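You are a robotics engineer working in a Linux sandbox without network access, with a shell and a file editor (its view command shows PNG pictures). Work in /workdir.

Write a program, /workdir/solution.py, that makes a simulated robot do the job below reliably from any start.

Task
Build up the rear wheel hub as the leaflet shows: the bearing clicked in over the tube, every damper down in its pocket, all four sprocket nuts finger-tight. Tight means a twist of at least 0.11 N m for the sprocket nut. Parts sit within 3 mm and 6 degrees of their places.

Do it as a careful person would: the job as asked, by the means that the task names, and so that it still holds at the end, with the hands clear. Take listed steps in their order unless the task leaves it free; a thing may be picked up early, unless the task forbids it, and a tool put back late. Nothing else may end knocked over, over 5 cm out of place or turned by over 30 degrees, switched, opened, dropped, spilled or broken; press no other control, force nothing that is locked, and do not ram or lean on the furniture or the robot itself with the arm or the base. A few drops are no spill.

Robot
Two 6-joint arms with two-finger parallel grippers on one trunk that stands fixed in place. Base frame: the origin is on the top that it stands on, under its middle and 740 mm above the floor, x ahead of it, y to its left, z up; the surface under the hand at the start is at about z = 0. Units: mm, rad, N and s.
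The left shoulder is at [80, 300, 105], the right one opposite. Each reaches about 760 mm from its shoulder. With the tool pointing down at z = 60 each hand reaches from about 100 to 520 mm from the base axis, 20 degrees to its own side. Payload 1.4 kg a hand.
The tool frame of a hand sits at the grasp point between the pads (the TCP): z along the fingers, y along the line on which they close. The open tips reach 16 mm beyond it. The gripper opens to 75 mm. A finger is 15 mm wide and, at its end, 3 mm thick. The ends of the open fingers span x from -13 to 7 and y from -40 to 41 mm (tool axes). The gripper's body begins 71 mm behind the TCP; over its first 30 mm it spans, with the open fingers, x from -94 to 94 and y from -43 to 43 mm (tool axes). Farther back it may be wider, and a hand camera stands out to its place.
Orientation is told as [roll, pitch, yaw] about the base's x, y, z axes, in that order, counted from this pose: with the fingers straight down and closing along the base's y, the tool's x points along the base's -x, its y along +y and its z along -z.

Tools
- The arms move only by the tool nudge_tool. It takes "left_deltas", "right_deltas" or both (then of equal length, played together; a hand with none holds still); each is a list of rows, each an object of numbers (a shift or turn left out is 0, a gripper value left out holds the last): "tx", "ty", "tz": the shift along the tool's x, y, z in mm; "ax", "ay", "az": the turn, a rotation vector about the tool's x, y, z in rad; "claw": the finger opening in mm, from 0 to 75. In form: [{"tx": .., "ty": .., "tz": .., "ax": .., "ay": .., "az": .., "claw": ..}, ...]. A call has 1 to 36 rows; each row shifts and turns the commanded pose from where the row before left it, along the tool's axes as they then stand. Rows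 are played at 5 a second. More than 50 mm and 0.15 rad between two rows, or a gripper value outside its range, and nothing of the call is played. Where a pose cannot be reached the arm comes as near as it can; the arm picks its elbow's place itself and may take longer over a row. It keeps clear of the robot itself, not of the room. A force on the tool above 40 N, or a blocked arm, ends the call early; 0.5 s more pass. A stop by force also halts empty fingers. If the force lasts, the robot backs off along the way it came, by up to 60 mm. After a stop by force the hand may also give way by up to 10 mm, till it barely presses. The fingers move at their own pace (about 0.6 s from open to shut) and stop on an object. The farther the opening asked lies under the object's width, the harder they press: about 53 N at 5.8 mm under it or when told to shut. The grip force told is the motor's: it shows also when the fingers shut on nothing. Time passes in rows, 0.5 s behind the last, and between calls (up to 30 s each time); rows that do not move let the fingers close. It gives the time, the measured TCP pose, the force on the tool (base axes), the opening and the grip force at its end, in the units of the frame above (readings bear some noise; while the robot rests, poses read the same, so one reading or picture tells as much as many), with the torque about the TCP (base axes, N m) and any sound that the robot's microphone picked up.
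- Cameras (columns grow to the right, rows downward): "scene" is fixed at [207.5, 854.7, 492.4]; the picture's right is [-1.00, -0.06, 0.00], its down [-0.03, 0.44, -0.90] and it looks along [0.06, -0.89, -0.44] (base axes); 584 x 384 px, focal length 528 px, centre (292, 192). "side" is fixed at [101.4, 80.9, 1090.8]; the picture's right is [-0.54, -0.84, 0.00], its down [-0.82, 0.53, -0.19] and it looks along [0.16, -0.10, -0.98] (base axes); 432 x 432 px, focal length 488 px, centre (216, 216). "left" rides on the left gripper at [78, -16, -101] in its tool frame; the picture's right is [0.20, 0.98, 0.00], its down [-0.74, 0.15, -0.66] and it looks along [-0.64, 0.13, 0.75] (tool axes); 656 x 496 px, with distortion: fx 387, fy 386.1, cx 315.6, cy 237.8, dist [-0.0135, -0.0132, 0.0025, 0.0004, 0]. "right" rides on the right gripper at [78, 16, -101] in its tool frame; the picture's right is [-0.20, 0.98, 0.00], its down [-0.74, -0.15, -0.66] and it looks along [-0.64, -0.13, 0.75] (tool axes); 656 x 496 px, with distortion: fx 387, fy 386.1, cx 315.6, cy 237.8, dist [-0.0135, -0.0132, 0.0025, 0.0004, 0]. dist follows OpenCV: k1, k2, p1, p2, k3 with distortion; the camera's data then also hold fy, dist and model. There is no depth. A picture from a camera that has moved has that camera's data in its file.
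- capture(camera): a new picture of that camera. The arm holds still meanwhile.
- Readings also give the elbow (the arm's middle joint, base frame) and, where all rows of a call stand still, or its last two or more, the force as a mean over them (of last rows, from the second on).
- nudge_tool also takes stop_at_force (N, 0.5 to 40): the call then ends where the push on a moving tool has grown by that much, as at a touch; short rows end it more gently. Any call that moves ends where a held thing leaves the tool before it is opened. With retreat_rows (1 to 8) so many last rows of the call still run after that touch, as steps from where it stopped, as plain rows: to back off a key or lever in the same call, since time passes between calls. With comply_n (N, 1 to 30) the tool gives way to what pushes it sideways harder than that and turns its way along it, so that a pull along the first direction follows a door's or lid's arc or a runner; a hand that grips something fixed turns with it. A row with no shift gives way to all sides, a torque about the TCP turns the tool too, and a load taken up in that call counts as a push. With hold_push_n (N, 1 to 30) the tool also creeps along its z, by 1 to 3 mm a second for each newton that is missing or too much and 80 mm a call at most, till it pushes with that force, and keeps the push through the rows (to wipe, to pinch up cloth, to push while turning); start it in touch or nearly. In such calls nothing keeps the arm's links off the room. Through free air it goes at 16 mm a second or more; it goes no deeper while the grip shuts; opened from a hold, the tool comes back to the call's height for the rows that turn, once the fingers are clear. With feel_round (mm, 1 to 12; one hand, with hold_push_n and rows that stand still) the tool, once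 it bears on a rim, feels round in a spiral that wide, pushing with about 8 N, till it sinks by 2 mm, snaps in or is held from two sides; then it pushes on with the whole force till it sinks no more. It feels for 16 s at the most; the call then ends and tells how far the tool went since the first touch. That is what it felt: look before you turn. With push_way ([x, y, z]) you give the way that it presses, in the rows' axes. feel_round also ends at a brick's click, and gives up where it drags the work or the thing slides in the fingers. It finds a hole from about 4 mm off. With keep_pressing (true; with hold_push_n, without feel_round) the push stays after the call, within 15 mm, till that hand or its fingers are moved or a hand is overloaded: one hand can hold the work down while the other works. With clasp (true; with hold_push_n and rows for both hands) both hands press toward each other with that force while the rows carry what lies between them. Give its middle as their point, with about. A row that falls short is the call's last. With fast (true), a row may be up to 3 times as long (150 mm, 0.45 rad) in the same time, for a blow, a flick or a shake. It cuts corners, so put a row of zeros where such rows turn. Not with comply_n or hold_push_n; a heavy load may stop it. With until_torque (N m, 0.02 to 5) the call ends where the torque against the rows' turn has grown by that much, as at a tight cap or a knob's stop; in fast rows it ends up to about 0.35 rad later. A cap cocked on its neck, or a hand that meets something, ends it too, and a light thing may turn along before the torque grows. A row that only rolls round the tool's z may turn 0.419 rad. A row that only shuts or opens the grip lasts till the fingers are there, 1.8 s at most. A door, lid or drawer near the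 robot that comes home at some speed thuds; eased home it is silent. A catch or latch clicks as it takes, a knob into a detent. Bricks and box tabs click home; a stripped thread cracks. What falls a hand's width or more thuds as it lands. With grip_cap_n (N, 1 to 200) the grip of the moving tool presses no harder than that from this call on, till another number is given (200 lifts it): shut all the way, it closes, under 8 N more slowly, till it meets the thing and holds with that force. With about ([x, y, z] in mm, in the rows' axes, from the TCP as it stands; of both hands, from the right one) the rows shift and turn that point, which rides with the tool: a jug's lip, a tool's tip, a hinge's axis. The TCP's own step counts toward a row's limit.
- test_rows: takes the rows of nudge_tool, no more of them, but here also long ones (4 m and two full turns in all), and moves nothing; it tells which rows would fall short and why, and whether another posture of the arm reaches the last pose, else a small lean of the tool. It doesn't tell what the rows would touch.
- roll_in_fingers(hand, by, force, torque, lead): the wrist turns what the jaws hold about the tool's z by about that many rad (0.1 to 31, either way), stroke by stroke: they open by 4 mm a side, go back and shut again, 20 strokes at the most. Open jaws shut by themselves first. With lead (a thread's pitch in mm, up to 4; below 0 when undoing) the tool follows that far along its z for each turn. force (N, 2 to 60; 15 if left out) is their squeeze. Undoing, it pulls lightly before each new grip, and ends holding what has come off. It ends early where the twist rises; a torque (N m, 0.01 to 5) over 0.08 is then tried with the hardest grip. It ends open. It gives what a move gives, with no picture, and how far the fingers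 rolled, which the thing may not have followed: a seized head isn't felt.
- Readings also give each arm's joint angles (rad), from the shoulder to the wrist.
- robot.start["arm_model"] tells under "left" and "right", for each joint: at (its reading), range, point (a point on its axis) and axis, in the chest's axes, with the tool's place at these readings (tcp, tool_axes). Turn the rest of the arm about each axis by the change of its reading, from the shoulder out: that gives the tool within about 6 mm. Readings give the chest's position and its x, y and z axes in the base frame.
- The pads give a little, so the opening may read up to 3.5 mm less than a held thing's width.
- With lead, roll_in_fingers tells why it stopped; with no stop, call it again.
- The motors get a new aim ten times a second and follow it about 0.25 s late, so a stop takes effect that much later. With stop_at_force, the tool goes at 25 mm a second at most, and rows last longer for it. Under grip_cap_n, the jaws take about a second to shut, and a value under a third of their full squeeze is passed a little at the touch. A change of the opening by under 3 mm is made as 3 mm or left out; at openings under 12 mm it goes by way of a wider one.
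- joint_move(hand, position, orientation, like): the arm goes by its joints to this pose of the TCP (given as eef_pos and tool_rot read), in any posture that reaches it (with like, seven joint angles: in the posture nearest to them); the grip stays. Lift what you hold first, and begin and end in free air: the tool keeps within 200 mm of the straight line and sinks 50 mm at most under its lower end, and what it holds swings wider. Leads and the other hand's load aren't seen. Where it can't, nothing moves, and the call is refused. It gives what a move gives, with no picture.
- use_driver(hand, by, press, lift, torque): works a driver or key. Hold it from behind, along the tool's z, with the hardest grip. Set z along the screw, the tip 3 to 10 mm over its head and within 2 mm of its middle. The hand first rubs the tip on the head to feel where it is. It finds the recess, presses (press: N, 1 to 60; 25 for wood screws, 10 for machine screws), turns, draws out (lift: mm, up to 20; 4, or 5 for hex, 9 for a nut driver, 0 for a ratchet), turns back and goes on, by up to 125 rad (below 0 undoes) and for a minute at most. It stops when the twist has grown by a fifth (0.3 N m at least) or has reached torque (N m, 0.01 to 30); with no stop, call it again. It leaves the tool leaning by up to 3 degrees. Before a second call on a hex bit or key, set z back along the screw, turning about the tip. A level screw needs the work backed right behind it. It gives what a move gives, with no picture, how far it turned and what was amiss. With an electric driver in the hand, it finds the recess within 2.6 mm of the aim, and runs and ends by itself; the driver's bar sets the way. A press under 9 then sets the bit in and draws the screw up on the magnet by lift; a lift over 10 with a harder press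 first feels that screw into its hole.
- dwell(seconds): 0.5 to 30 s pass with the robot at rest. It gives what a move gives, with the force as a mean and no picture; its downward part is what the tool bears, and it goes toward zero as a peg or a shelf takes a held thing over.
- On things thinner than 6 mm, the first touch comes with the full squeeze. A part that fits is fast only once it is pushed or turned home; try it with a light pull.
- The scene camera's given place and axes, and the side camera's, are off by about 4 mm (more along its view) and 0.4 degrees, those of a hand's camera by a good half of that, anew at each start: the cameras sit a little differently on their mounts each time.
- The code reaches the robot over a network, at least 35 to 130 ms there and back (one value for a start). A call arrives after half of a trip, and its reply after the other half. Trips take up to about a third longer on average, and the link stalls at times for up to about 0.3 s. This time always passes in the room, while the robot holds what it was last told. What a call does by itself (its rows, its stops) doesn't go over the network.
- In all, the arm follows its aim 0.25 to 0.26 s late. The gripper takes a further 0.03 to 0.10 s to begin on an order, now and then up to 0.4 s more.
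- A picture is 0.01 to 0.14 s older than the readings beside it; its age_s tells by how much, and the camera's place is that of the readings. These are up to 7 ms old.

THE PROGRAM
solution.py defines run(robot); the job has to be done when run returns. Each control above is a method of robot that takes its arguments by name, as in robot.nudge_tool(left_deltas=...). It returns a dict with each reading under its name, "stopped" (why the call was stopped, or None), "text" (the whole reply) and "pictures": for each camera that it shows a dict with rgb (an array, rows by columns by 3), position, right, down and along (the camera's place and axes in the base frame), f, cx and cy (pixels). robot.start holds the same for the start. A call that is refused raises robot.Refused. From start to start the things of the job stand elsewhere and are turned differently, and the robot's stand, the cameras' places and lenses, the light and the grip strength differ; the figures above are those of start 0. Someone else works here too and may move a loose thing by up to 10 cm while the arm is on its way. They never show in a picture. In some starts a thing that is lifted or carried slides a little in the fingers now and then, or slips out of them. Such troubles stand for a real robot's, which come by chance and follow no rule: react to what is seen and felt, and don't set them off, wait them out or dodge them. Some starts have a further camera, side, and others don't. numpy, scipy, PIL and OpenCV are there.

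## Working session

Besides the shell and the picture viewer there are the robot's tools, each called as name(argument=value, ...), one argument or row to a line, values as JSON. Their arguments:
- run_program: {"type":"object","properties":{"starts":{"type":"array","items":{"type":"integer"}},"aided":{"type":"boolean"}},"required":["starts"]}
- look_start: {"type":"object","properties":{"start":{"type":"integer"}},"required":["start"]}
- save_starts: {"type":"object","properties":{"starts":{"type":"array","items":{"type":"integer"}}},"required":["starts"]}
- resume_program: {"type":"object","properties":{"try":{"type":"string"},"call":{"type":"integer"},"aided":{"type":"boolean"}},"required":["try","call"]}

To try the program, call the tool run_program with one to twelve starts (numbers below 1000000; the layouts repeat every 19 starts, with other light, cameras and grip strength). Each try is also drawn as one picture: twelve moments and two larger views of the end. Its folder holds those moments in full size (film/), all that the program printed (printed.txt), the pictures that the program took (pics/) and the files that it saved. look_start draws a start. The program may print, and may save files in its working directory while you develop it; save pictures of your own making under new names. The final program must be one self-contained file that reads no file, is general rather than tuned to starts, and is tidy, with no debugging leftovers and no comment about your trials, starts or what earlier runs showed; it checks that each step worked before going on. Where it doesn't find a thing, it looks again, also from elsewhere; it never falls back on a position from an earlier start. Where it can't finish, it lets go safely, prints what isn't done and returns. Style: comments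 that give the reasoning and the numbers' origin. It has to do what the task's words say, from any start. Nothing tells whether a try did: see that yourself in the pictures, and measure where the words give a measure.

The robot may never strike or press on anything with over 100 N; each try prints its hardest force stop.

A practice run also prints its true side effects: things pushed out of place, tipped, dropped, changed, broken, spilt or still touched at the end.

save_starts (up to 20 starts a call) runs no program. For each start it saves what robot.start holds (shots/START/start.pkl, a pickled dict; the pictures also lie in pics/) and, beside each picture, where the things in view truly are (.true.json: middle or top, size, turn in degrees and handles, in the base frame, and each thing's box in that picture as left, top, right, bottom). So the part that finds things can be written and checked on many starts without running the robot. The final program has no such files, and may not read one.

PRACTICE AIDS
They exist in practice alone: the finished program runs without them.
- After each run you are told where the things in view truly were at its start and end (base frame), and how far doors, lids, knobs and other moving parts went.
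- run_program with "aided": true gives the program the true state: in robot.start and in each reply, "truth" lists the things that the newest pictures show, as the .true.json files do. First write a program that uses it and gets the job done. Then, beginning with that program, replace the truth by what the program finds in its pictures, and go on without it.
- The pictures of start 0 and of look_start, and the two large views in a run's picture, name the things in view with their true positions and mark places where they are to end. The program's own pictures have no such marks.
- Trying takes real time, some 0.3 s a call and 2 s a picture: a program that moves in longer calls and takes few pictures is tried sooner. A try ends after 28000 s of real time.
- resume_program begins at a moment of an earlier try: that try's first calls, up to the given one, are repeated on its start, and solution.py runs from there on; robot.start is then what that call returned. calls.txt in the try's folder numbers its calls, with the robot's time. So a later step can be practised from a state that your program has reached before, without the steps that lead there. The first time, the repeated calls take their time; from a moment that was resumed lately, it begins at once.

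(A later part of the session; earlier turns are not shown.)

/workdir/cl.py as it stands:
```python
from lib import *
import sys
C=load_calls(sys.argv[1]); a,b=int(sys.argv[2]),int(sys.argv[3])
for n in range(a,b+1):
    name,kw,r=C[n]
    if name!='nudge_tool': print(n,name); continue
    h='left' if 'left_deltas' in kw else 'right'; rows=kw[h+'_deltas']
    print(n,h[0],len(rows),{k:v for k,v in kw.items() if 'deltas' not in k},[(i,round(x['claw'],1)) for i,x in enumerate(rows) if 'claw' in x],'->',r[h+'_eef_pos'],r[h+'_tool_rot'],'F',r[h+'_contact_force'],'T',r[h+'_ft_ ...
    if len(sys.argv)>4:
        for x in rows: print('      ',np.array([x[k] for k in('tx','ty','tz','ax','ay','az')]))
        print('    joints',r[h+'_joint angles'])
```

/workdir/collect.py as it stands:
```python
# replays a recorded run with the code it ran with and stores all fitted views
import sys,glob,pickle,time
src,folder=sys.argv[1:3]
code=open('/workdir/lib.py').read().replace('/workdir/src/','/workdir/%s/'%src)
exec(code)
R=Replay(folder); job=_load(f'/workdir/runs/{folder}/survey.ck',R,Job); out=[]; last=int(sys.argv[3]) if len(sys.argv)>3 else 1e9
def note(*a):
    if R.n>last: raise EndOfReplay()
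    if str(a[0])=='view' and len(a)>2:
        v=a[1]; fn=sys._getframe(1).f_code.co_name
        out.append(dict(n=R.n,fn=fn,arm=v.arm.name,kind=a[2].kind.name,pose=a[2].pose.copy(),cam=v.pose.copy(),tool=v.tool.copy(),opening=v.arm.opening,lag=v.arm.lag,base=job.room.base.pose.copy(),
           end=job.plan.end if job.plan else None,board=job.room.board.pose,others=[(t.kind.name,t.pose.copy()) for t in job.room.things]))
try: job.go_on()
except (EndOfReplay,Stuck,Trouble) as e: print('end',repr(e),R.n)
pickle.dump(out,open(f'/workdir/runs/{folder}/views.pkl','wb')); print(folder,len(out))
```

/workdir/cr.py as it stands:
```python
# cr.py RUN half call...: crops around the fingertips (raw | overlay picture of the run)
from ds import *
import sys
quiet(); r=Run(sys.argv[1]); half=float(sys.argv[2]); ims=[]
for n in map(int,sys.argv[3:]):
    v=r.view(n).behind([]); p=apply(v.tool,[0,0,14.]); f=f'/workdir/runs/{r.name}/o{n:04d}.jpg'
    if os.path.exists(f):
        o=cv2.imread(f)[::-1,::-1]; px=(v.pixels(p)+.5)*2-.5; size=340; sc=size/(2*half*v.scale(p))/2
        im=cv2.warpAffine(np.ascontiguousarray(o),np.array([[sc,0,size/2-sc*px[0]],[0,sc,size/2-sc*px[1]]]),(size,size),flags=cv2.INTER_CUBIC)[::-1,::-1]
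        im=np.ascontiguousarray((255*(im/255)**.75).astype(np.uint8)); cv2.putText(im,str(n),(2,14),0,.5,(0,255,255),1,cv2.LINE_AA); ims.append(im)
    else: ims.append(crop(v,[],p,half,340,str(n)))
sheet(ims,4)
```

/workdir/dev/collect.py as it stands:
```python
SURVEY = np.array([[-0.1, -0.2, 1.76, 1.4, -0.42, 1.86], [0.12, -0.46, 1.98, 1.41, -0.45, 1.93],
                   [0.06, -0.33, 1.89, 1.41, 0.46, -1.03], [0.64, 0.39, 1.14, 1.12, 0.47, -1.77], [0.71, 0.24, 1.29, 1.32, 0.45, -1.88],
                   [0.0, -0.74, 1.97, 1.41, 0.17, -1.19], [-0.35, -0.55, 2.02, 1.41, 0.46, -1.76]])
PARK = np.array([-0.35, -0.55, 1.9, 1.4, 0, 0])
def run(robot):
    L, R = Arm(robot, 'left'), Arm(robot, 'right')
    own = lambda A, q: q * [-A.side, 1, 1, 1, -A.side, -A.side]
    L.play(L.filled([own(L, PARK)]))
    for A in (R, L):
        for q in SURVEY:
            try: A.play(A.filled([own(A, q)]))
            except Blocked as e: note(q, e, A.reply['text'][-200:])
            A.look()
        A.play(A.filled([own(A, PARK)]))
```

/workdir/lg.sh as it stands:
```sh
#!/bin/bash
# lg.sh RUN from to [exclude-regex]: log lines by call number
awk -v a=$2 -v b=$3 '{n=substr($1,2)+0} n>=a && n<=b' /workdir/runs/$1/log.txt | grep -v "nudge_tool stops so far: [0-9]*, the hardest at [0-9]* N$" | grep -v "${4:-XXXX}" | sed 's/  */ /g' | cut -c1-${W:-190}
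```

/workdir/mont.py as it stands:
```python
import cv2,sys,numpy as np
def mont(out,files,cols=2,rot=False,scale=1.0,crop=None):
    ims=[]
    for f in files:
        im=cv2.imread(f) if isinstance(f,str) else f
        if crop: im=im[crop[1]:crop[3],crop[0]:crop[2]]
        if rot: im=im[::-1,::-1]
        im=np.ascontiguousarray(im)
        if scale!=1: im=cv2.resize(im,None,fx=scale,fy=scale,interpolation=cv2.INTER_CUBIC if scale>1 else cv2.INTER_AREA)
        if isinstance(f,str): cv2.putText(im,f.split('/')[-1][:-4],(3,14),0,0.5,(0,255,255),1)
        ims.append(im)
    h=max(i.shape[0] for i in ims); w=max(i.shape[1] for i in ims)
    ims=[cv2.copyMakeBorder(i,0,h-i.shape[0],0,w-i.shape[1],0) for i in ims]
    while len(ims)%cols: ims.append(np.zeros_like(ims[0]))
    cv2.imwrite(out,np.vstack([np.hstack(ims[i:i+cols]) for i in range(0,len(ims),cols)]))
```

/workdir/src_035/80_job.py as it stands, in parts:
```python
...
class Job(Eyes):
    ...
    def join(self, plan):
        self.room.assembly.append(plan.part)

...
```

```bash
cd /workdir && cat > t34.py <<'E'
exec(open('lib.py').read())
import sys,pickle
for run in sys.argv[1:]:
    f=open(f'runs/{run}/calls.pkl','rb'); prev=None; n=-1; out=[]
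    while True:
        try: name,kw,r=pickle.load(f)
        except EOFError: break
        n+=1
        if not isinstance(r,dict) or 'time_s' not in r: continue
        if name=='nudge_tool' and kw.get('fast') and 'until_torque' not in kw:
            rows=kw.get('left_deltas') or kw['right_deltas']; a='left' if 'left_deltas' in kw else 'right'
            out.append((n,len(rows),round(r['time_s']-prev,1),r[a+'_gripper_width'],round(r[a+'_gripper_force'])))
        prev=r['time_s']
    print(run,out)
E
python3 t34.py 038_start77 038_start83 | cut -c1-1500
```

```text
038_start77 [(295, 8, 2.7, 13.8, 20), (298, 14, 3.9, 12.7, 16), (301, 14, 3.8, 12.8, 11), (304, 14, 4.1, 12.8, 11), (307, 14, 4.3, 12.7, 16), (310, 14, 4.1, 12.8, 11), (313, 14, 4.0, 12.7, 16), (316, 14, 3.9, 12.7, 15), (319, 14, 3.9, 12.2, 50), (360, 10, 2.9, 12.8, 14), (363, 14, 4.0, 12.8, 15), (366, 14, 4.0, 14.2, 24), (369, 14, 3.6, 14.3, 24), (372, 14, 4.3, 12.8, 13), (375, 14, 4.0, 10.1, 0), (384, 5, 2.0, 12.8, 12), (387, 14, 3.9, 12.7, 15), (390, 14, 4.0, 13.6, 50), (393, 14, 4.0, 12.2, 50), (396, 14, 4.6, 12.2, 50), (447, 9, 2.9, 14.0, 24), (450, 10, 3.7, 12.5, 15), (453, 10, 3.7, 13.9, 20), (456, 10, 3.3, 13.8, 20), (459, 10, 3.7, 13.9, 19), (462, 11, 3.9, 13.8, 50), (465, 11, 3.9, 12.7, 11), (468, 11, 3.5, 13.8, 20), (471, 11, 3.9, 14.0, 20), (474, 11, 3.4, 12.7, 9), (477, 11, 3.7, 13.8, 19), (480, 11, 3.7, 14.0, 20), (483, 11, 3.9, 12.0, 50), (486, 11, 3.9, 13.5, 50), (539, 14, 4.2, 14.1, 19), (542, 14, 4.1, 14.0, 20), (545, 14, 4.1, 14.0, 20), (548, 14, 4.6, 13.9, 24), (551, 14, 4.1, 13.8, 19), (554, 14, 3.9, 13.5, 21), (557, 14, 4.1, 15.5, 31), (560, 14, 3.9, 13.1, 50), (564, 14, 4.5, 12.1, 50)]
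038_start83 [(331, 8, 2.8, 15.7, 34), (334, 14, 4.1, 13.5, 54), (338, 14, 4.1, 15.7, 33), (341, 14, 4.1, 12.8, 12), (344, 14, 4.1, 15.5, 34), (347, 14, 4.2, 12.8, 13), (350, 14, 4.2, 15.5, 34), (353, 14, 4.1, 14.0, 21), (356, 14, 4.1, 15.3, 54), (416, 8, 2.9, 13.7, 22), (419, 14, 4.2, 12.6, 11), (422, 14, 4.1, 12.6, 12), (425, 14, 4.1, 12.6, 11), (428, 14, 4.6, 12.8, 11), (431, 14, 4.1, 12.6, 11), (434, 14, 4.2, 12.6, 11), (437, 14, 4.2, 12.6, 11), (440, 14, 4.0, 12.1, 54), (478, 8, 2.9, 14.0, 26), (481, 14, 4.1, 15.8, 54), (484, 14, 4.3, 15.5, 34), (487, 14, 5.0, 13.5, 16), (490, 14, 3.8, 12.6, 11), (493, 14, 4.2, 15.5, 34), (496, 14, 4.0, 13.9, 21), (499, 14, 4.2, 13.9, 21), (502, 14, 4.2, 14.0, 20), (505, 14, 4.2, 13.0, 54), (547, 9, 2.9, 13.7, 22), (550, 11, 3.5, 12.6, 13), (553, 11, 3.5, 12.6, 11), (556, 12, 4.0, 12.6, 10), (559, 12, 4.0, 12.6, 12), (562, 12, 3.8, 12.6, 11), (565, 12, 3.8, 12.6, 10), (568, 12, 3.9, 12.6, 11), (571, 12, 3.8, 12.6, 11), (574, 12, 3.9, 12.6, 11), (577, 12, 3.8, 11.9, 54), (580, 12, 3.7, 12.1, 54)]
```

```bash
cd /workdir && grep -n "TROUBLE" runs/038_start80/log.txt runs/038_start83/log.txt runs/038_start86/log.txt runs/038_start94/log.txt runs/038_start77/log.txt | cut -d/ -f2- | sed 's/log.txt:[0-9]*://' | cut -c1-150 | head -40
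```

```text
038_start80/[68 281s] TROUBLE the right hand has no clear way
038_start80/[87 333s] TROUBLE the tube has tipped in the fingers
038_start80/[400 1344s] TROUBLE stopped in row 1 (left hand): the force on the tool passed its limit at 40 N (the readings are from after the stop); t
038_start80/[601 2371s] TROUBLE the nut lies otherwise than it seemed
038_start80/[670 2875s] TROUBLE stopped in row 10 (right hand): the held thing left the tool; the commanded pose is now the measured one
038_start83/[39 179s] TROUBLE the right hand has no clear way
038_start83/[617 2543s] TROUBLE the collar has tipped in the fingers
038_start83/[627 2580s] TROUBLE the right hand can't get there
038_start86/[435 1509s] TROUBLE the left hand has no clear way
038_start86/[444 1527s] TROUBLE the left hand has no clear way
038_start86/[450 1546s] TROUBLE the nut lies otherwise than it seemed
038_start86/[456 1561s] TROUBLE the nut lies otherwise than it seemed
038_start86/[553 2040s] TROUBLE the nut can't be reached as it seems to lie
038_start86/[562 2070s] TROUBLE the nut lies otherwise than it seemed
038_start86/[566 2079s] TROUBLE the nut lies otherwise than it seemed
038_start86/[572 2094s] TROUBLE the right hand can't get there
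038_start86/[579 2118s] TROUBLE the nut lies otherwise than it seemed
038_start86/[585 2136s] TROUBLE the nut lies otherwise than it seemed
038_start86/[586 2140s] TROUBLE the nut can't be reached as it seems to lie
038_start86/[593 2158s] TROUBLE the nut lies otherwise than it seemed
038_start94/[208 629s] TROUBLE the damper isn't where it was
038_start94/[408 1299s] TROUBLE the nut isn't where it was
038_start94/[681 2846s] TROUBLE the fingers have missed the nut
038_start94/[685 2855s] TROUBLE the nut has come off its stud
038_start94/[702 2897s] TROUBLE the nut can't be reached as it seems to lie
038_start94/[727 2960s] TROUBLE the nut can't be reached as it seems to lie
038_start94/[781 3096s] TROUBLE the nut can't be reached as it seems to lie
038_start94/[892 3328s] TROUBLE the nut lies otherwise than it seemed
038_start94/[893 3333s] TROUBLE the nut can't be reached as it seems to lie
038_start94/[914 3390s] TROUBLE the nut isn't where it was
038_start77/[375 1203s] TROUBLE the fingers have missed the nut
038_start77/[413 1497s] TROUBLE the nut lies otherwise than it seemed
038_start77/[419 1506s] TROUBLE the nut lies otherwise than it seemed
```

```bash
cd /workdir && W=230 ./lg.sh 038_start80 56 100 "at \[\|base " | head -50; echo; W=260 ./lg.sh 038_start83 36 44 "at \[\|base " | head -14;  echo; W=230 ./lg.sh 038_start83 596 645 "at \[\|base " | head -50
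```

```text
[60 254s] took tube 17.2 [ 1.24 -0.22 0.17 1.16 4.4 0.75]
[62 259s] held tube 0.65 62 0.64 [0.37 1.32 0.39 0.55 0.14 0.22] 17.2
[62 261s] onward False inf [ 190. -120. 22.] 0
[68 280s] PLAN tube [ 190. -120. 22.] 0 right lean -8 cost 1.8 True [ 0. 0. 78.]
[68 281s] TROUBLE the right hand has no clear way
[69 284s] PLAN tube [ 190. -120. 22.] 0 right lean 0 cost 1.99 True [ 0. 0. 78.]
[72 290s] see tube (96, 0.76, True, array([-0.31, 0.12, 0. , 4.6 , -1.5 , -1.07]), 'z', -1.0744480846173095)
[76 295s] took tube 17.2 [ 0.01 0.22 -0.07 0.02 0.16 0.34]
[78 300s] wide 0.64 55 0.62 -> 0.65 56 0.62
[78 300s] held tube 0.64 55 0.62 [-0.16 -0.18 -0. -2.97 -0.48 -0.38] 17.2
[78 300s] onward True 1.34 [ 0. 0. 78.] 0
[81 307s] held tube 0.64 62 0.65 [ 0.09 0.86 0. 0.26 -0. -0.04] 17.2
[83 312s] held tube 0.68 75 0.7 [-0.45 -0.59 0. -0.08 0.11 -0.03] 17.2
[83 312s] trim [-2.47 1.78 -0.56]
[85 318s] held tube 0.66 61 0.7 [-0.06 0.35 -0. 0.28 0.11 -0.01] 17.2
[85 318s] by ray [ 0.4 -0.63 1.33]
[85 318s] stands [ 0.3 -0.7 0.05 1.71 -0.28 -0.7 ] lag 5.65 [-2.3, -0.1, 14.8]
[87 333s] wide 0.61 36 0.59 -> 0.58 59 0.7
[87 333s] held tube 0.58 59 0.7 [-0.15 5.43 0.04 5.31 0.54 -1.46] 17.2
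[87 333s] stands [-4.1 -3.33 -0.07 3.6 -4.48 -8.26] lag -2.02 [-2.6, -1.3, -2.0]
[87 333s] TROUBLE the tube has tipped in the fingers
[89 341s] onward True 1.14 [ 0. 0. 78.] 0
[92 350s] wide 0.53 33 0.52 -> 0.55 43 0.57
[92 350s] held tube 0.53 33 0.52 [ 0.01 -0.91 0.01 -0.47 -0.05 0.07] 17.2
[94 354s] wide 0.53 38 0.54 -> 0.6 55 0.61
[94 354s] held tube 0.53 38 0.54 [-0.08 -0.43 0.01 -0.61 0.15 0.13] 17.2
[94 354s] trim [-0.9 0.22 0.4 ]
[96 362s] wide 0.64 44 0.6 -> 0.67 55 0.61
[96 362s] held tube 0.64 44 0.6 [-0.01 0.32 -0. 0.23 -0.02 0.05] 17.2
[96 362s] by ray [-0. -0. 0.]
[96 362s] stands [ 0.31 -0.45 0.13 0.42 -0.3 -0.26] lag 7.39 [1.2, 1.6, 19.4]
[98 376s] held tube 0.6 48 0.65 [-0.08 -0.69 0.01 -0.52 0.08 -0.03] 17.2
[98 376s] stands [ 0.24 0.35 -0.48 -2.95 -2.87 -9.52] lag -0.13 [2.0, 2.3, 1.0]
[100 383s] held tube 0.63 39 0.62 [ 0.11 0.21 -0.01 0.24 -0.12 -0.01] 17.2
[100 383s] stands [ 0.06 0.41 -0.4 -3.1 -2.48 -17.73] lag 2.38 [3.8, 3.1, 5.2]

[39 179s] TROUBLE the right hand has no clear way
[39 186s] PLAN tube [ 176. -161. 10.] 89 right lean 54 cost 8.32 False [ 370. -140. 35.]
[43 203s] other (61, 0.62) (70, 0.64, 88)
[43 203s] see tube (61, 0.62, True, array([ 0. , -0.36, -0.09, 7.29, 1.82, 0.56]), 'z', 10.645683438766316)

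[597 2484s] other (55, 0.61) (55, 0.61, 0)
[597 2484s] see collar (55, 0.61, True, array([ 0.28, 0.54, 0. , 1.48, 0.82, -0.42]), 'z', -0.20733240299339675)
[605 2493s] took collar 20.7 [ 0.03 0.18 0.2 -0.4 0.38 -0.26]
[607 2498s] held collar 0.64 57 0.65 [-0.33 0.08 -0. -0.05 -0.28 0.47] 20.7
[607 2498s] onward True 1.59 [ 0. 0. 47.] 0
[611 2517s] held collar 0.63 59 0.66 [-0.23 0.14 -0. -0.03 -0.01 0.12] 20.7
[613 2521s] held collar 0.68 64 0.68 [ 0.16 -0.47 0.01 -0.34 -0.22 0.17] 20.7
[613 2521s] trim [2.12 2.28 1.29]
[615 2528s] held collar 0.78 45 0.69 [ 0.07 0.86 -0.01 0.22 0.02 0.1 ] 20.7
[615 2528s] by ray [ 0.97 -0.6 1.94]
[615 2528s] stands [ 0.7 -1.41 -0.45 1.89 -0.75 -0.7 ] lag 5.28 [0.2, 3.4, 10.6]
[617 2543s] wide 0.75 23 0.52 -> 0.55 53 0.61
[617 2543s] held collar 0.55 53 0.61 [ 1.34 5.2 -0.09 4.58 -0.08 -3.17] 20.7
[617 2543s] by ray [-1.18 0.77 -2.54]
[617 2543s] stands [-0.01 -7.34 -0.41 7.91 -1.37 0. ] lag 5.64 [1.7, 3.0, 6.5]
[617 2543s] TROUBLE the collar has tipped in the fingers
[619 2552s] onward True 1.82 [ 0. 0. 47.] 0
[622 2563s] wide 0.35 9 0.44 -> 0.54 41 0.58
[622 2563s] held collar 0.35 9 0.44 [ 0.2 -2.77 -0.06 -1.34 -0.16 -0.08] 20.7
[624 2567s] wide 0.48 52 0.63 -> 0.66 55 0.64
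[624 2567s] held collar 0.48 52 0.63 [-0.28 -3.02 -0.04 -1.69 0.38 0.36] 20.7
[624 2567s] trim [ 0.06 -1.21 -0.64]
[626 2576s] held collar 0.71 55 0.69 [-0.56 -0.01 -0. -0.04 0.09 0.35] 20.7
[626 2576s] by ray [-0.17 -0.01 0.28]
[626 2576s] stands [ 2.21 -1.05 -0.3 3.16 3.27 -0.7 ] lag 5.7 [-3.2, -4.2, 7.6]
[627 2580s] > nudge_tool right hand out of reach, approached as far as the arm can: row 3 (row 3: joint 4 at its end (1 is at the shoulder); short by 6.0 mm and 0.0 rad)
[627 2580s] TROUBLE the right hand can't get there
[629 2585s] onward True 1.74 [ 0. 0. 47.] 0
[632 2595s] held collar 0.51 55 0.64 [-0.49 -0.56 -0. -0.49 0.13 0.37] 20.7
[634 2599s] held collar 0.63 56 0.64 [-0.32 -0.12 -0. -0.33 -0.19 0.29] 20.7
[634 2599s] trim [ 3.56 5.59 -1.2 ]
[636 2604s] held collar 0.78 41 0.67 [ 0.15 1.92 -0.02 0.71 0.06 0.19] 20.7
[636 2604s] stands [ -0.28 -1.82 -0.01 0.41 0.08 -10.25] lag -1.21 [0.7, 0.4, 0.2]
[638 2610s] held collar 0.83 45 0.71 [ 0.15 0.34 -0.01 0.06 -0.02 0.04] 20.7
[638 2610s] stands [ -0.42 -2.38 0.18 0.44 -0.19 -12.8 ] lag 0.05 [2.6, 3.1, 5.6]
```

```bash
cd /workdir && cat ov.py | head -30; python3 cr.py 038_start80 110 85 87 96 100 && cp v/a.png v/b.png && python3 cr.py 038_start83 110 615 617 624 626 && python3 - <<'E'
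import cv2,numpy as np
a=cv2.imread('/workdir/v/b.png'); b=cv2.imread('/workdir/v/a.png'); cv2.imwrite('/workdir/v/a.png',np.vstack([a,b])); print(a.shape)
E
```

```text
import sys,glob
from mont import mont
d=sys.argv[1]; d=glob.glob(f'/workdir/runs/{d}*')[0]; fs=[f'{d}/o{int(n):04d}.jpg' for n in sys.argv[2:]]
mont('/workdir/v/a.png',fs,cols=2 if len(fs)<5 else 3,crop=(330,150,1030,780),scale=1.0 if len(fs)<5 else 0.75)
(340, 1360, 3)
```

View /workdir/v/a.png

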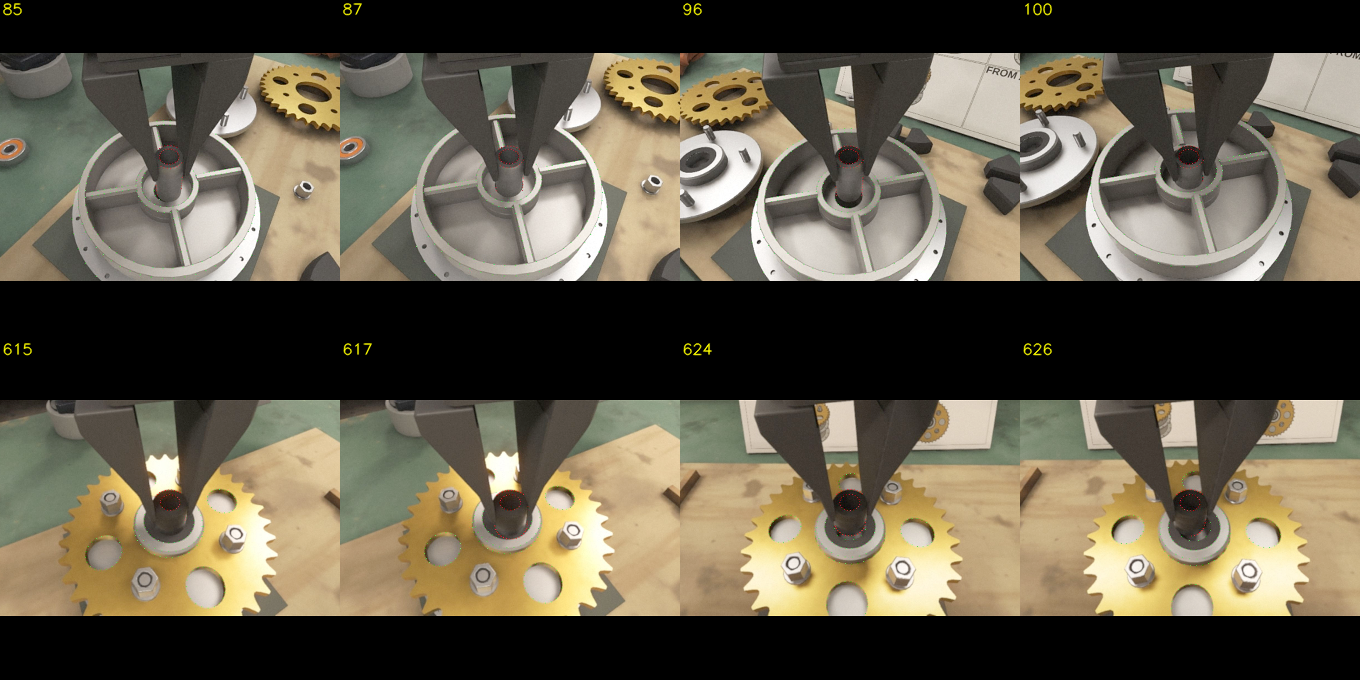

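```bash
cd /workdir && python3 - <<'E'
import glob,re
for f in sorted(glob.glob('runs/03[5678]_*/log.txt')):
    L=open(f).read().split('\n')
    for i,l in enumerate(L):
        m=re.search(r'wide ([\d.]+) (-?\d+) ([\d.]+) -> ([\d.]+) (-?\d+) ([\d.]+)',l)
        if m:
            a=list(map(float,m.groups()))
            if a[4]>1.2*a[1]+10 and a[5]>min(.6,a[2]+.15):
                nx=[x for x in L[i+2:i+8] if 'stands' in x and x.split()[0]==l.split()[0]]
                print(f[5:16],l.split()[0],a,re.sub(' +',' ',L[i+1].split('] ',1)[1])[:90],'CONTACT' if nx else '')
E
```

```text
035_start38 [41 [0.38, 5.0, 0.42, 0.57, 63.0, 0.64]  held tube 0.57 63 0.64 [-0.05 2.05 -0.01 -0.55 -1.17 -3.91] 17.5 
035_start40 [132 [0.29, -11.0, 0.36, 0.64, 73.0, 0.72]  held tube 0.64 73 0.72 [ 1.37 16.2 -0.7 10.77 -1.29 -5.31] 17.3 CONTACT
035_start40 [157 [0.58, 43.0, 0.56, 0.59, 65.0, 0.64]  held tube 0.59 65 0.64 [-0.81 1.86 -0.07 -0.68 -1.11 2.2 ] 17.3 
035_start40 [240 [0.55, 97.0, 0.57, 0.5, 155.0, 0.64]  held damper 0.5 155 0.64 [ 1.35 4.65 1.47 2.11 -0.57 -0.44] 28.9 CONTACT
035_start41 [163 [0.52, 112.0, 0.62, 0.62, 169.0, 0.68]  held damper 0.62 169 0.68 [-0.01 2.39 -0.12 2.74 0.19 -2.9 ] 28.8 CONTACT
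035_start41 [273 [0.36, 87.0, 0.54, 0.91, 271.0, 0.82]  held sprocket 0.91 271 0.82 [-0.08 4.16 -0.1 0.3 0.26 4.03] 47.2 
035_start41 [1136 [0.49, 14.0, 0.48, 0.64, 46.0, 0.69]  held nut 0.64 46 0.69 [ -0.73 -16.64 4.04 -2.9 -0.02 0.3 ] 12.0 
035_start47 [146 [0.49, 101.0, 0.55, 0.48, 171.0, 0.65]  held damper 0.48 171 0.65 [ 0.28 4.1 0.52 3.38 0.79 -1.94] 29.0 CONTACT
035_start47 [271 [0.29, 30.0, 0.45, 0.92, 231.0, 0.78]  held sprocket 0.92 231 0.78 [ 1.49 4.69 -0.46 0.28 0.22 4.04] 47.9 
036_start44 [50 [0.6, 37.0, 0.56, 0.66, 59.0, 0.66]  held tube 0.66 59 0.66 [ 0.83 3.39 -0.17 2.37 -0.69 -0.22] 17.1 CONTACT
036_start44 [474 [0.45, 67.0, 0.5, 0.88, 263.0, 0.8]  held sprocket 0.88 263 0.8 [-0.05 3.18 -0.57 -0.16 0.27 2.69] 47.2 
036_start56 [420 [0.46, 78.0, 0.52, 0.93, 267.0, 0.84]  held sprocket 0.93 267 0.84 [-0.01 3.3 -0.14 0.26 0.3 3.6 ] 47.3 
036_start56 [844 [0.45, 14.0, 0.48, 0.4, 32.0, 0.61]  held nut 0.4 32 0.61 [ 5.16 -13.56 1.43 -3.22 1.58 0.09] 13.7 
037_start75 [85 [0.32, 133.0, 0.57, 0.61, 247.0, 0.73]  held damper 0.61 247 0.73 [-0.07 -6.42 0.6 5.79 1.59 7.82] 28.2 
038_start77 [258 [0.34, 60.0, 0.49, 0.87, 259.0, 0.8]  held sprocket 0.87 259 0.8 [-0.29 5.81 -0.33 -0.23 0.18 4.98] 47.4 
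038_start80 [87 [0.61, 36.0, 0.59, 0.58, 59.0, 0.7]  held tube 0.58 59 0.7 [-0.15 5.43 0.04 5.31 0.54 -1.46] 17.2 CONTACT
038_start80 [302 [0.32, 38.0, 0.46, 0.89, 255.0, 0.81]  held sprocket 0.89 255 0.81 [ 0.33 5.43 -0.18 -0.5 0.19 3.69] 48.0 
038_start80 [590 [0.43, 0.0, 0.4, 0.79, 40.0, 0.69]  held nut 0.79 40 0.69 [-2.02 -5.16 -0.58 4.15 -0.35 2.63] 12.0 
038_start82 [279 [0.32, 41.0, 0.46, 0.92, 287.0, 0.85]  held sprocket 0.92 287 0.85 [-0.86 4.07 0.3 -0.56 0.21 3.85] 47.8 
038_start83 [617 [0.75, 23.0, 0.52, 0.55, 53.0, 0.61]  held collar 0.55 53 0.61 [ 1.34 5.2 -0.09 4.58 -0.08 -3.17] 20.7 CONTACT
038_start86 [264 [0.37, 23.0, 0.43, 0.88, 221.0, 0.74]  held sprocket 0.88 221 0.74 [-0.78 6.08 -0.11 0.69 0.24 5.09] 47.7 
038_start94 [180 [0.41, -9.0, 0.39, 0.71, 184.0, 0.69]  held damper 0.71 184 0.69 [-1.28 5.92 -1.09 -3.28 0.16 2.62] 28.9 
038_start94 [258 [0.53, 147.0, 0.6, 0.48, 198.0, 0.67]  held damper 0.48 198 0.67 [ 0.28 7.36 -1.21 -0.61 1.4 -3.44] 28.2 
038_start94 [323 [0.46, 89.0, 0.53, 0.9, 269.0, 0.83]  held sprocket 0.9 269 0.83 [ 0.24 3.18 -0.41 0.22 0.34 2.67] 47.4 
038_start94 [615 [0.53, 36.0, 0.59, 0.65, 56.0, 0.69]  held nut 0.65 56 0.69 [ 1.8 0.06 9.5 -0.48 0.18 0.87] 15.3 
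```

```bash
cd /workdir && W=120 ./lg.sh 038_start94 615 686 "at \[\|base \|held\|wide" | tail -32; grep -h -A1 "turned" runs/03[56]_*/log.txt | grep -v base | head -0; python3 - <<'E'
import glob,re,numpy as np
for f in sorted(glob.glob('/workdir/runs/03[68]_*/log.txt')):
    t=None; out=[]
    for l in open(f):
        m=re.search(r'(turned|pulled) \[(.*)\] lag (.*)',l)
        if m:
            v=list(map(float,m.group(2).split()))+[float(m.group(3))]
            if m.group(1)=='turned': t=v
            else: out.append('%.1f/%.1f'%(v[2]-t[2],v[3]))
    print(f[14:25],' '.join(out))
E
```

```text
[623 2503s] pulled [ 2.78 1.55 -0.98] lag -1.15
[625 2517s] stands [-0.88 0.23 -0.8 0.73 -0.22 -4.68] lag 2.72 [2.5, -1.8, 13.6]
[627 2538s] turned [ 3.98 -0.55 -4.8 ] lag 4.92
[629 2545s] pulled [ 0.87 0.54 -0.78] lag -0.92
[631 2557s] stands [-0.72 0.29 -0.85 -1.38 -0.45 -4.6 ] lag 2.85 [3.6, -2.4, 12.0]
[633 2578s] turned [ 3.62 0.25 -4.71] lag 4.73
[635 2585s] pulled [ 0.91 1.15 -1.96] lag -1.72
[637 2598s] stands [-0.63 0.16 -0.79 -0.52 0.34 -4.61] lag 2.68 [0.1, -0.2, 10.3]
[639 2619s] turned [ 4.4 0.01 -4.73] lag 4.73
[641 2625s] pulled [ 0.44 1.54 -1.75] lag -1.45
[643 2638s] stands [-0.77 0.04 -0.57 -1.22 0.34 -4.55] lag 2.97 [4.7, -2.3, 11.2]
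[645 2657s] turned [ 4.45 0.32 -4.66] lag 4.63
[647 2663s] pulled [ 1.7 1.26 -1.33] lag -1.24
[649 2674s] stands [-0.58 0.06 -0.99 -0.39 -0.41 -4.61] lag 2.74 [2.5, -1.0, 12.4]
[651 2694s] turned [ 4.26 -0.08 -4.69] lag 4.78
[653 2700s] pulled [ 1.55 0.98 -1.21] lag -1.21
[655 2710s] stands [-0.78 -0.04 -0.97 -0.34 -0.66 -4.57] lag 2.92 [3.2, -3.3, 13.3]
[657 2723s] turned [ 4. -0.29 -4.72] lag 4.29
[659 2728s] pulled [ 1.89 1.05 -2.33] lag -1.94
[661 2736s] stands [-1.05 -0.04 -0.73 0.52 0.82 -4.68] lag 2.74 [3.2, -1.6, 13.4]
[663 2753s] turned [ 4.5 -0.39 -4.65] lag 4.46
[665 2758s] pulled [ 1.39 1.73 -2.67] lag -2.26
[667 2771s] stands [-0.77 -0.22 -1.03 0.05 -0.67 -4.66] lag 2.79 [2.9, -1.0, 12.8]
[669 2785s] turned [ 3.46 -0.36 -4.76] lag 4.5
[671 2791s] pulled [ 1.19 0.47 -2.92] lag -2.52
[673 2804s] stands [-0.85 -0.66 -1.19 -0.21 0.02 -4.7 ] lag 2.75 [1.8, -1.6, 13.6]
[675 2824s] turned [ 3.73 0.03 -4.76] lag 4.36
[677 2830s] pulled [ 1.64 1.12 -3.1 ] lag -2.63
[680 2839s] nut depth 3.66 guess 4.61 0.29 0.37 21.1 -0.01
[681 2846s] TROUBLE the fingers have missed the nut
[685 2855s] nut depth 3.74 guess 4.61 0.12 0.31 25.2 0.05
[685 2855s] TROUBLE the nut has come off its stud
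036_start42 
036_start44 0.2/-3.0 0.2/-2.7 0.4/-2.4
036_start48 
036_start56 0.3/-2.6 0.0/-3.1 4.1/-0.3 4.8/-0.1 4.3/-0.4 4.4/0.0 3.5/-0.9 3.1/-1.2 3.9/-0.4 4.7/0.4 3.9/-0.5 5.0/0.5 5.0/0.6 3.9/-0.6 3.9/-0.7 5.5/1.0 3.3/-1.1 2.2/-1.7 3.4/-0.6 2.9/-1.1 3.5/-0.5 3.6/-0.6 3.7/-0.8 3.9/-0.4 3.1/-1.4 3.2/-0.8 4.4/-0.2 3.4/-0.7 3.6/-1.3 5.0/0.0 5.0/0.2 5.3/0.2 4.9/-0.0 6.6/1.5 6.1/0.9 6.7/1.7 6.6/1.8 7.1/1.8 7.3/2.1 7.4/2.2 7.1/1.9 8.0/2.7
036_start57 0.5/-2.7 0.8/-2.2 0.1/-3.5 1.4/-1.3
038_start77 0.4/-2.8 0.6/-2.5 0.2/-2.4 0.3/-2.5
038_start80 0.4/-2.3 0.2/-3.2 0.8/-2.5 3.7/-1.1 3.8/-1.1 0.4/-2.0
038_start82 
038_start83 0.2/-3.6 0.5/-2.4 0.1/-3.0 0.6/-2.5
038_start86 3.3/-1.3 0.2/-3.2 0.7/-2.5 0.3/-3.9
038_start94 0.7/-1.7 0.2/-3.3 0.1/-3.2 3.6/-1.1 4.0/-0.9 2.8/-1.7 3.0/-1.4 3.3/-1.2 3.5/-1.2 2.4/-1.9 2.0/-2.3 1.8/-2.5 1.7/-2.6
```

```bash
cd /workdir && grep -n "held thing left" runs/0[23]*_start*/log.txt | grep TROUBLE | cut -c1-130; W=200 ./lg.sh 038_start82 274 300 "at \[\|base " | head -30; python3 cl.py 038_start82 274 284 | cut -c1-170
```

```text
runs/035_start47/log.txt:78:[91 527s] TROUBLE stopped in row 6 (left hand): the held thing left the tool; the commanded pose is no
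runs/036_start57/log.txt:327:[432 1741s] TROUBLE stopped in row 11 (left hand): the held thing left the tool; the commanded pose i
runs/038_start80/log.txt:522:[670 2875s] TROUBLE stopped in row 10 (right hand): the held thing left the tool; the commanded pose 
runs/038_start82/log.txt:61:[79 258s] TROUBLE stopped in row 6 (right hand): the held thing left the tool; the commanded pose is n
runs/038_start82/log.txt:198:[281 678s] TROUBLE stopped in row 16 (left hand): the held thing left the tool; the commanded pose is
[277 668s] took sprocket 48.5 [-0.67 0.02 -0.23 0.68 -1.14 0.08]
[279 673s] wide 0.32 41 0.46 -> 0.92 287 0.85
[279 673s] held sprocket 0.92 287 0.85 [-0.86 4.07 0.3 -0.56 0.21 3.85] 47.8
[279 673s] onward True 1.57 [ 0. 0. 44.] 0
[281 678s] > nudge_tool stopped in row 16 (left hand): the held thing left the tool; the commanded pose is now the measured one
[281 678s] TROUBLE stopped in row 16 (left hand): the held thing left the tool; the commanded pose is now the measured one
[286 685s] seek ['sprocket'] left [137. 162. 236.] []
[289 691s] seek ['sprocket'] left [362. -51. 300.] []
[292 699s] seek ['sprocket'] left [382. 204. 234.] []
[297 707s] seek ['sprocket'] right [124. 39. 215.] []
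[300 712s] seek ['sprocket'] right [ 253. -123. 238.] []
274 l 1 {} [] -> [365.2, 306.3, 38.9] [0.074, -0.094, 0.759] F [-2.2, -0.8, -0.3] T [0.03, 0.05, 0.0] w 63.1 0.1 
275 l 1 {} [] -> [366.0, 307.7, 38.3] [0.067, -0.091, 0.754] F [-2.3, -1.7, -0.9] T [0.02, -0.02, 0.04] w 63.1 0.0 
276 l 1 {} [] -> [366.0, 307.7, 38.3] [0.068, -0.091, 0.754] F [-0.4, -0.1, -0.5] T [0.01, 0.01, 0.03] w 63.1 0.0 
277 l 2 {} [(0, 0.0)] -> [366.2, 305.9, 39.2] [0.061, -0.086, 0.756] F [0.4, 0.0, -0.2] T [0.04, -0.15, -0.05] w 48.5 56.1 
278 l 6 {} [] -> [362.8, 304.0, 76.2] [0.07, -0.086, 0.756] F [-2.5, -0.6, -4.2] T [-0.05, 0.04, -0.05] w 47.8 51.0 
279 capture
280 test_rows
281 l 16 {} [] -> [295.8, 100.6, 147.8] [0.007, -0.182, -0.801] F [-1.6, 1.0, -0.4] T [0.04, 0.0, 0.03] w 4.1 0.0 stopped in row 16 (left hand): the held thing left the t
282 l 2 {} [(0, 0.0)] -> [295.8, 100.8, 147.7] [0.007, -0.182, -0.799] F [1.5, -2.4, 1.4] T [0.01, 0.0, 0.02] w 0.0 42.6 
283 l 4 {} [] -> [292.4, 105.6, 170.3] [0.009, -0.183, -0.801] F [-1.2, 0.2, -2.9] T [-0.03, -0.06, 0.01] w 0.0 42.9 
284 test_rows
```

```bash
cd /workdir && W=170 ./lg.sh 035_start47 84 93 "at \[\|base " | head; python3 cl.py 035_start47 88 91 | cut -c1-150; W=170 ./lg.sh 038_start82 70 110 "at \[\|base " | head -30;  python3 cl.py 038_start82 76 79 | cut -c1-150; W=170 ./lg.sh 036_start57 425 436 "at \[\|base " | head; grep -n "held " runs/035_start47/log.txt runs/038_start82/log.txt | awk -F'[][]' '{split($4,a," "); m=0; for(i=4;i<=6;i++) if(a[i]^2>m) m=a[i]^2; if(m>4||a[2]^2>9) print}' | sed 's/  */ /g' | cut -c1-140
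```

```text
[87 521s] took bearing 35.8 [ 0.1 -0.03 0.23 0.66 -0.24 -0.87]
[89 525s] held bearing 0.57 178 0.67 [-0.26 -0.12 0.04 -0.92 0.06 0.28] 35.8
[89 525s] onward True 2.59 [ 0. 0. 72.] 0
[91 527s] > nudge_tool heard: thud / stopped in row 6 (left hand): the held thing left the tool; the commanded pose is now the measured one
[91 527s] TROUBLE stopped in row 6 (left hand): the held thing left the tool; the commanded pose is now the measured one
88 l 6 {} [] -> [217.1, -102.9, 79.4] [-0.025, -0.183, -1.319] F [0.0, 1.0, -2.4] T [-0.01, -0.02, 0.0] w 35.8 51.5 
89 capture
90 test_rows
91 l 13 {} [] -> [253.9, -66.1, 130.9] [-0.049, -0.267, -0.947] F [0.3, 0.5, -0.4] T [-0.04, 0.01, 0.0] w 0.0 36.8 stopped in row 6 (left hand): the h
[72 248s] see bearing (211, 0.79, True, array([ 0.02, -0.08, -0. , 2.61, 1.84, -0.64]), 'z', 12.674798898594947)
[78 255s] took bearing 35.4 [-0.22 -0.15 0.01 -0.04 0.12 -0. ]
[79 258s] > nudge_tool stopped in row 6 (right hand): the held thing left the tool; the commanded pose is now the measured one
[79 258s] TROUBLE stopped in row 6 (right hand): the held thing left the tool; the commanded pose is now the measured one
[84 266s] seek ['bearing'] right [ 123. -140. 234.] [('bearing', array([ 220., -172., 18.]), 0)]
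[84 266s] PLAN bearing [ 220. -172. 18.] 0 right lean 8 cost 3.14 True [ 0. 0. 72.]
[87 273s] see bearing (252, 0.82, True, array([-0.21, 0.28, -0. , -2.74, 0.96, 0.35]), 'z', 12.48900911798898)
[92 281s] took bearing 35.9 [-0.27 0.04 -0.15 0.24 0.07 -0.34]
[94 286s] held bearing 0.59 230 0.7 [-0.12 0.08 -0.02 -0.08 -0.29 0.01] 35.9
[94 286s] onward True 2.5 [ 0. 0. 72.] 0
[97 293s] held bearing 0.68 260 0.74 [ 0.07 -0.17 0.01 0.17 0.01 0.06] 35.9
[99 298s] held bearing 0.69 275 0.76 [ 0.1 -0.6 0.01 -0.16 -0.06 -0.04] 35.9
[99 298s] trim [4.61 2.44 1.15]
[101 304s] held bearing 0.66 244 0.76 [ 0.45 0.29 0.07 -0.05 -0.15 0.06] 35.9
[101 304s] by ray [ 0.39 -0.24 1.06]
[101 304s] stands [-0.17 -1.32 0.01 2.16 -0.58 -0.7 ] lag 5.53 [-2.5, 3.0, 10.5]
[103 315s] held bearing 0.68 229 0.74 [ 0.36 0.05 0.05 -0.13 -0.1 0.09] 35.9
[103 315s] stands [ 0.91 -1.35 0.1 0.29 0.53 -3.08] lag 4.76 [0.1, 4.6, 7.6]
[107 325s] seated bearing 0.85 177 0.74 high 0.03 tilt 0.15 [-0.25 0.15]
76 r 1 {} [] -> [219.8, -155.8, 35.1] [0.044, -0.15, 0.283] F [-1.3, -1.2, -1.4] T [0.06, -0.01, -0.01] w 49.0 0.1 
77 r 1 {} [] -> [219.1, -156.7, 35.2] [0.044, -0.153, 0.276] F [-2.3, -0.7, -0.7] T [0.01, 0.0, -0.02] w 49.0 0.1 
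78 r 2 {} [(0, 0.0)] -> [219.3, -156.6, 35.2] [0.042, -0.154, 0.278] F [-0.4, 0.4, 0.2] T [-0.05, -0.02, -0.01] w 35.4 55.8 
79 r 6 {} [] -> [215.6, -157.7, 73.4] [0.044, -0.154, 0.278] F [0.1, -0.2, -2.0] T [0.08, -0.03, -0.01] w 0.0 42.8 stopped in row 6 (right hand): the 
[426 1688s] stroke 204 0 True 13.0 0.04
[427 1689s] nut depth 7.48 guess 7.52 0.66 0.74 13.0 0.04
[429 1714s] stroke 204 0 True 13.6 0.03
[430 1716s] nut depth 8.14 guess 8.19 0.67 0.73 13.6 0.03
[432 1741s] > nudge_tool stopped in row 11 (left hand): the held thing left the tool; the commanded pose is now the measured one
[432 1741s] TROUBLE stopped in row 11 (left hand): the held thing left the tool; the commanded pose is now the measured one
[434 1744s] nut depth 8.44 guess 8.14 0.64 0.74 25.5 0.02
[436 1767s] stroke 204 3 True 12.5 0.03
runs/035_start47/log.txt:112:[142 636s] held damper 0.61 257 0.78 [ 0.01 -3.16 -0.41 -0.77 0.03 0.03] 29.0
runs/035_start47/log.txt:118:[146 645s] held damper 0.48 171 0.65 [ 0.28 4.1 0.52 3.38 0.79 -1.94] 29.0
runs/035_start47/log.txt:137:[171 688s] held damper 0.62 312 0.85 [-0.62 -0.55 1.38 -2.05 -0.33 0.1 ] 29.0
runs/035_start47/log.txt:198:[250 821s] held carrier 0.52 327 0.69 [ 0.17 1.24 -0.32 2.98 -0.39 2.75] 49.3
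runs/035_start47/log.txt:217:[271 863s] held sprocket 0.92 231 0.78 [ 1.49 4.69 -0.46 0.28 0.22 4.04] 47.9
runs/038_start82/log.txt:94:[126 367s] held damper 0.58 298 0.77 [ 0.57 -0.16 -1.15 -2.27 -0.56 0.52] 28.7
runs/038_start82/log.txt:135:[188 483s] held damper 0.7 188 0.74 [-1.2 0.88 0.82 -3.19 -0.07 0.54] 29.1
runs/038_start82/log.txt:155:[222 551s] held damper 0.71 239 0.79 [-1.13 -0.63 1.61 -2.51 -0.09 0.95] 29.2
runs/038_start82/log.txt:195:[279 673s] held sprocket 0.92 287 0.85 [-0.86 4.07 0.3 -0.56 0.21 3.85] 47.8
```

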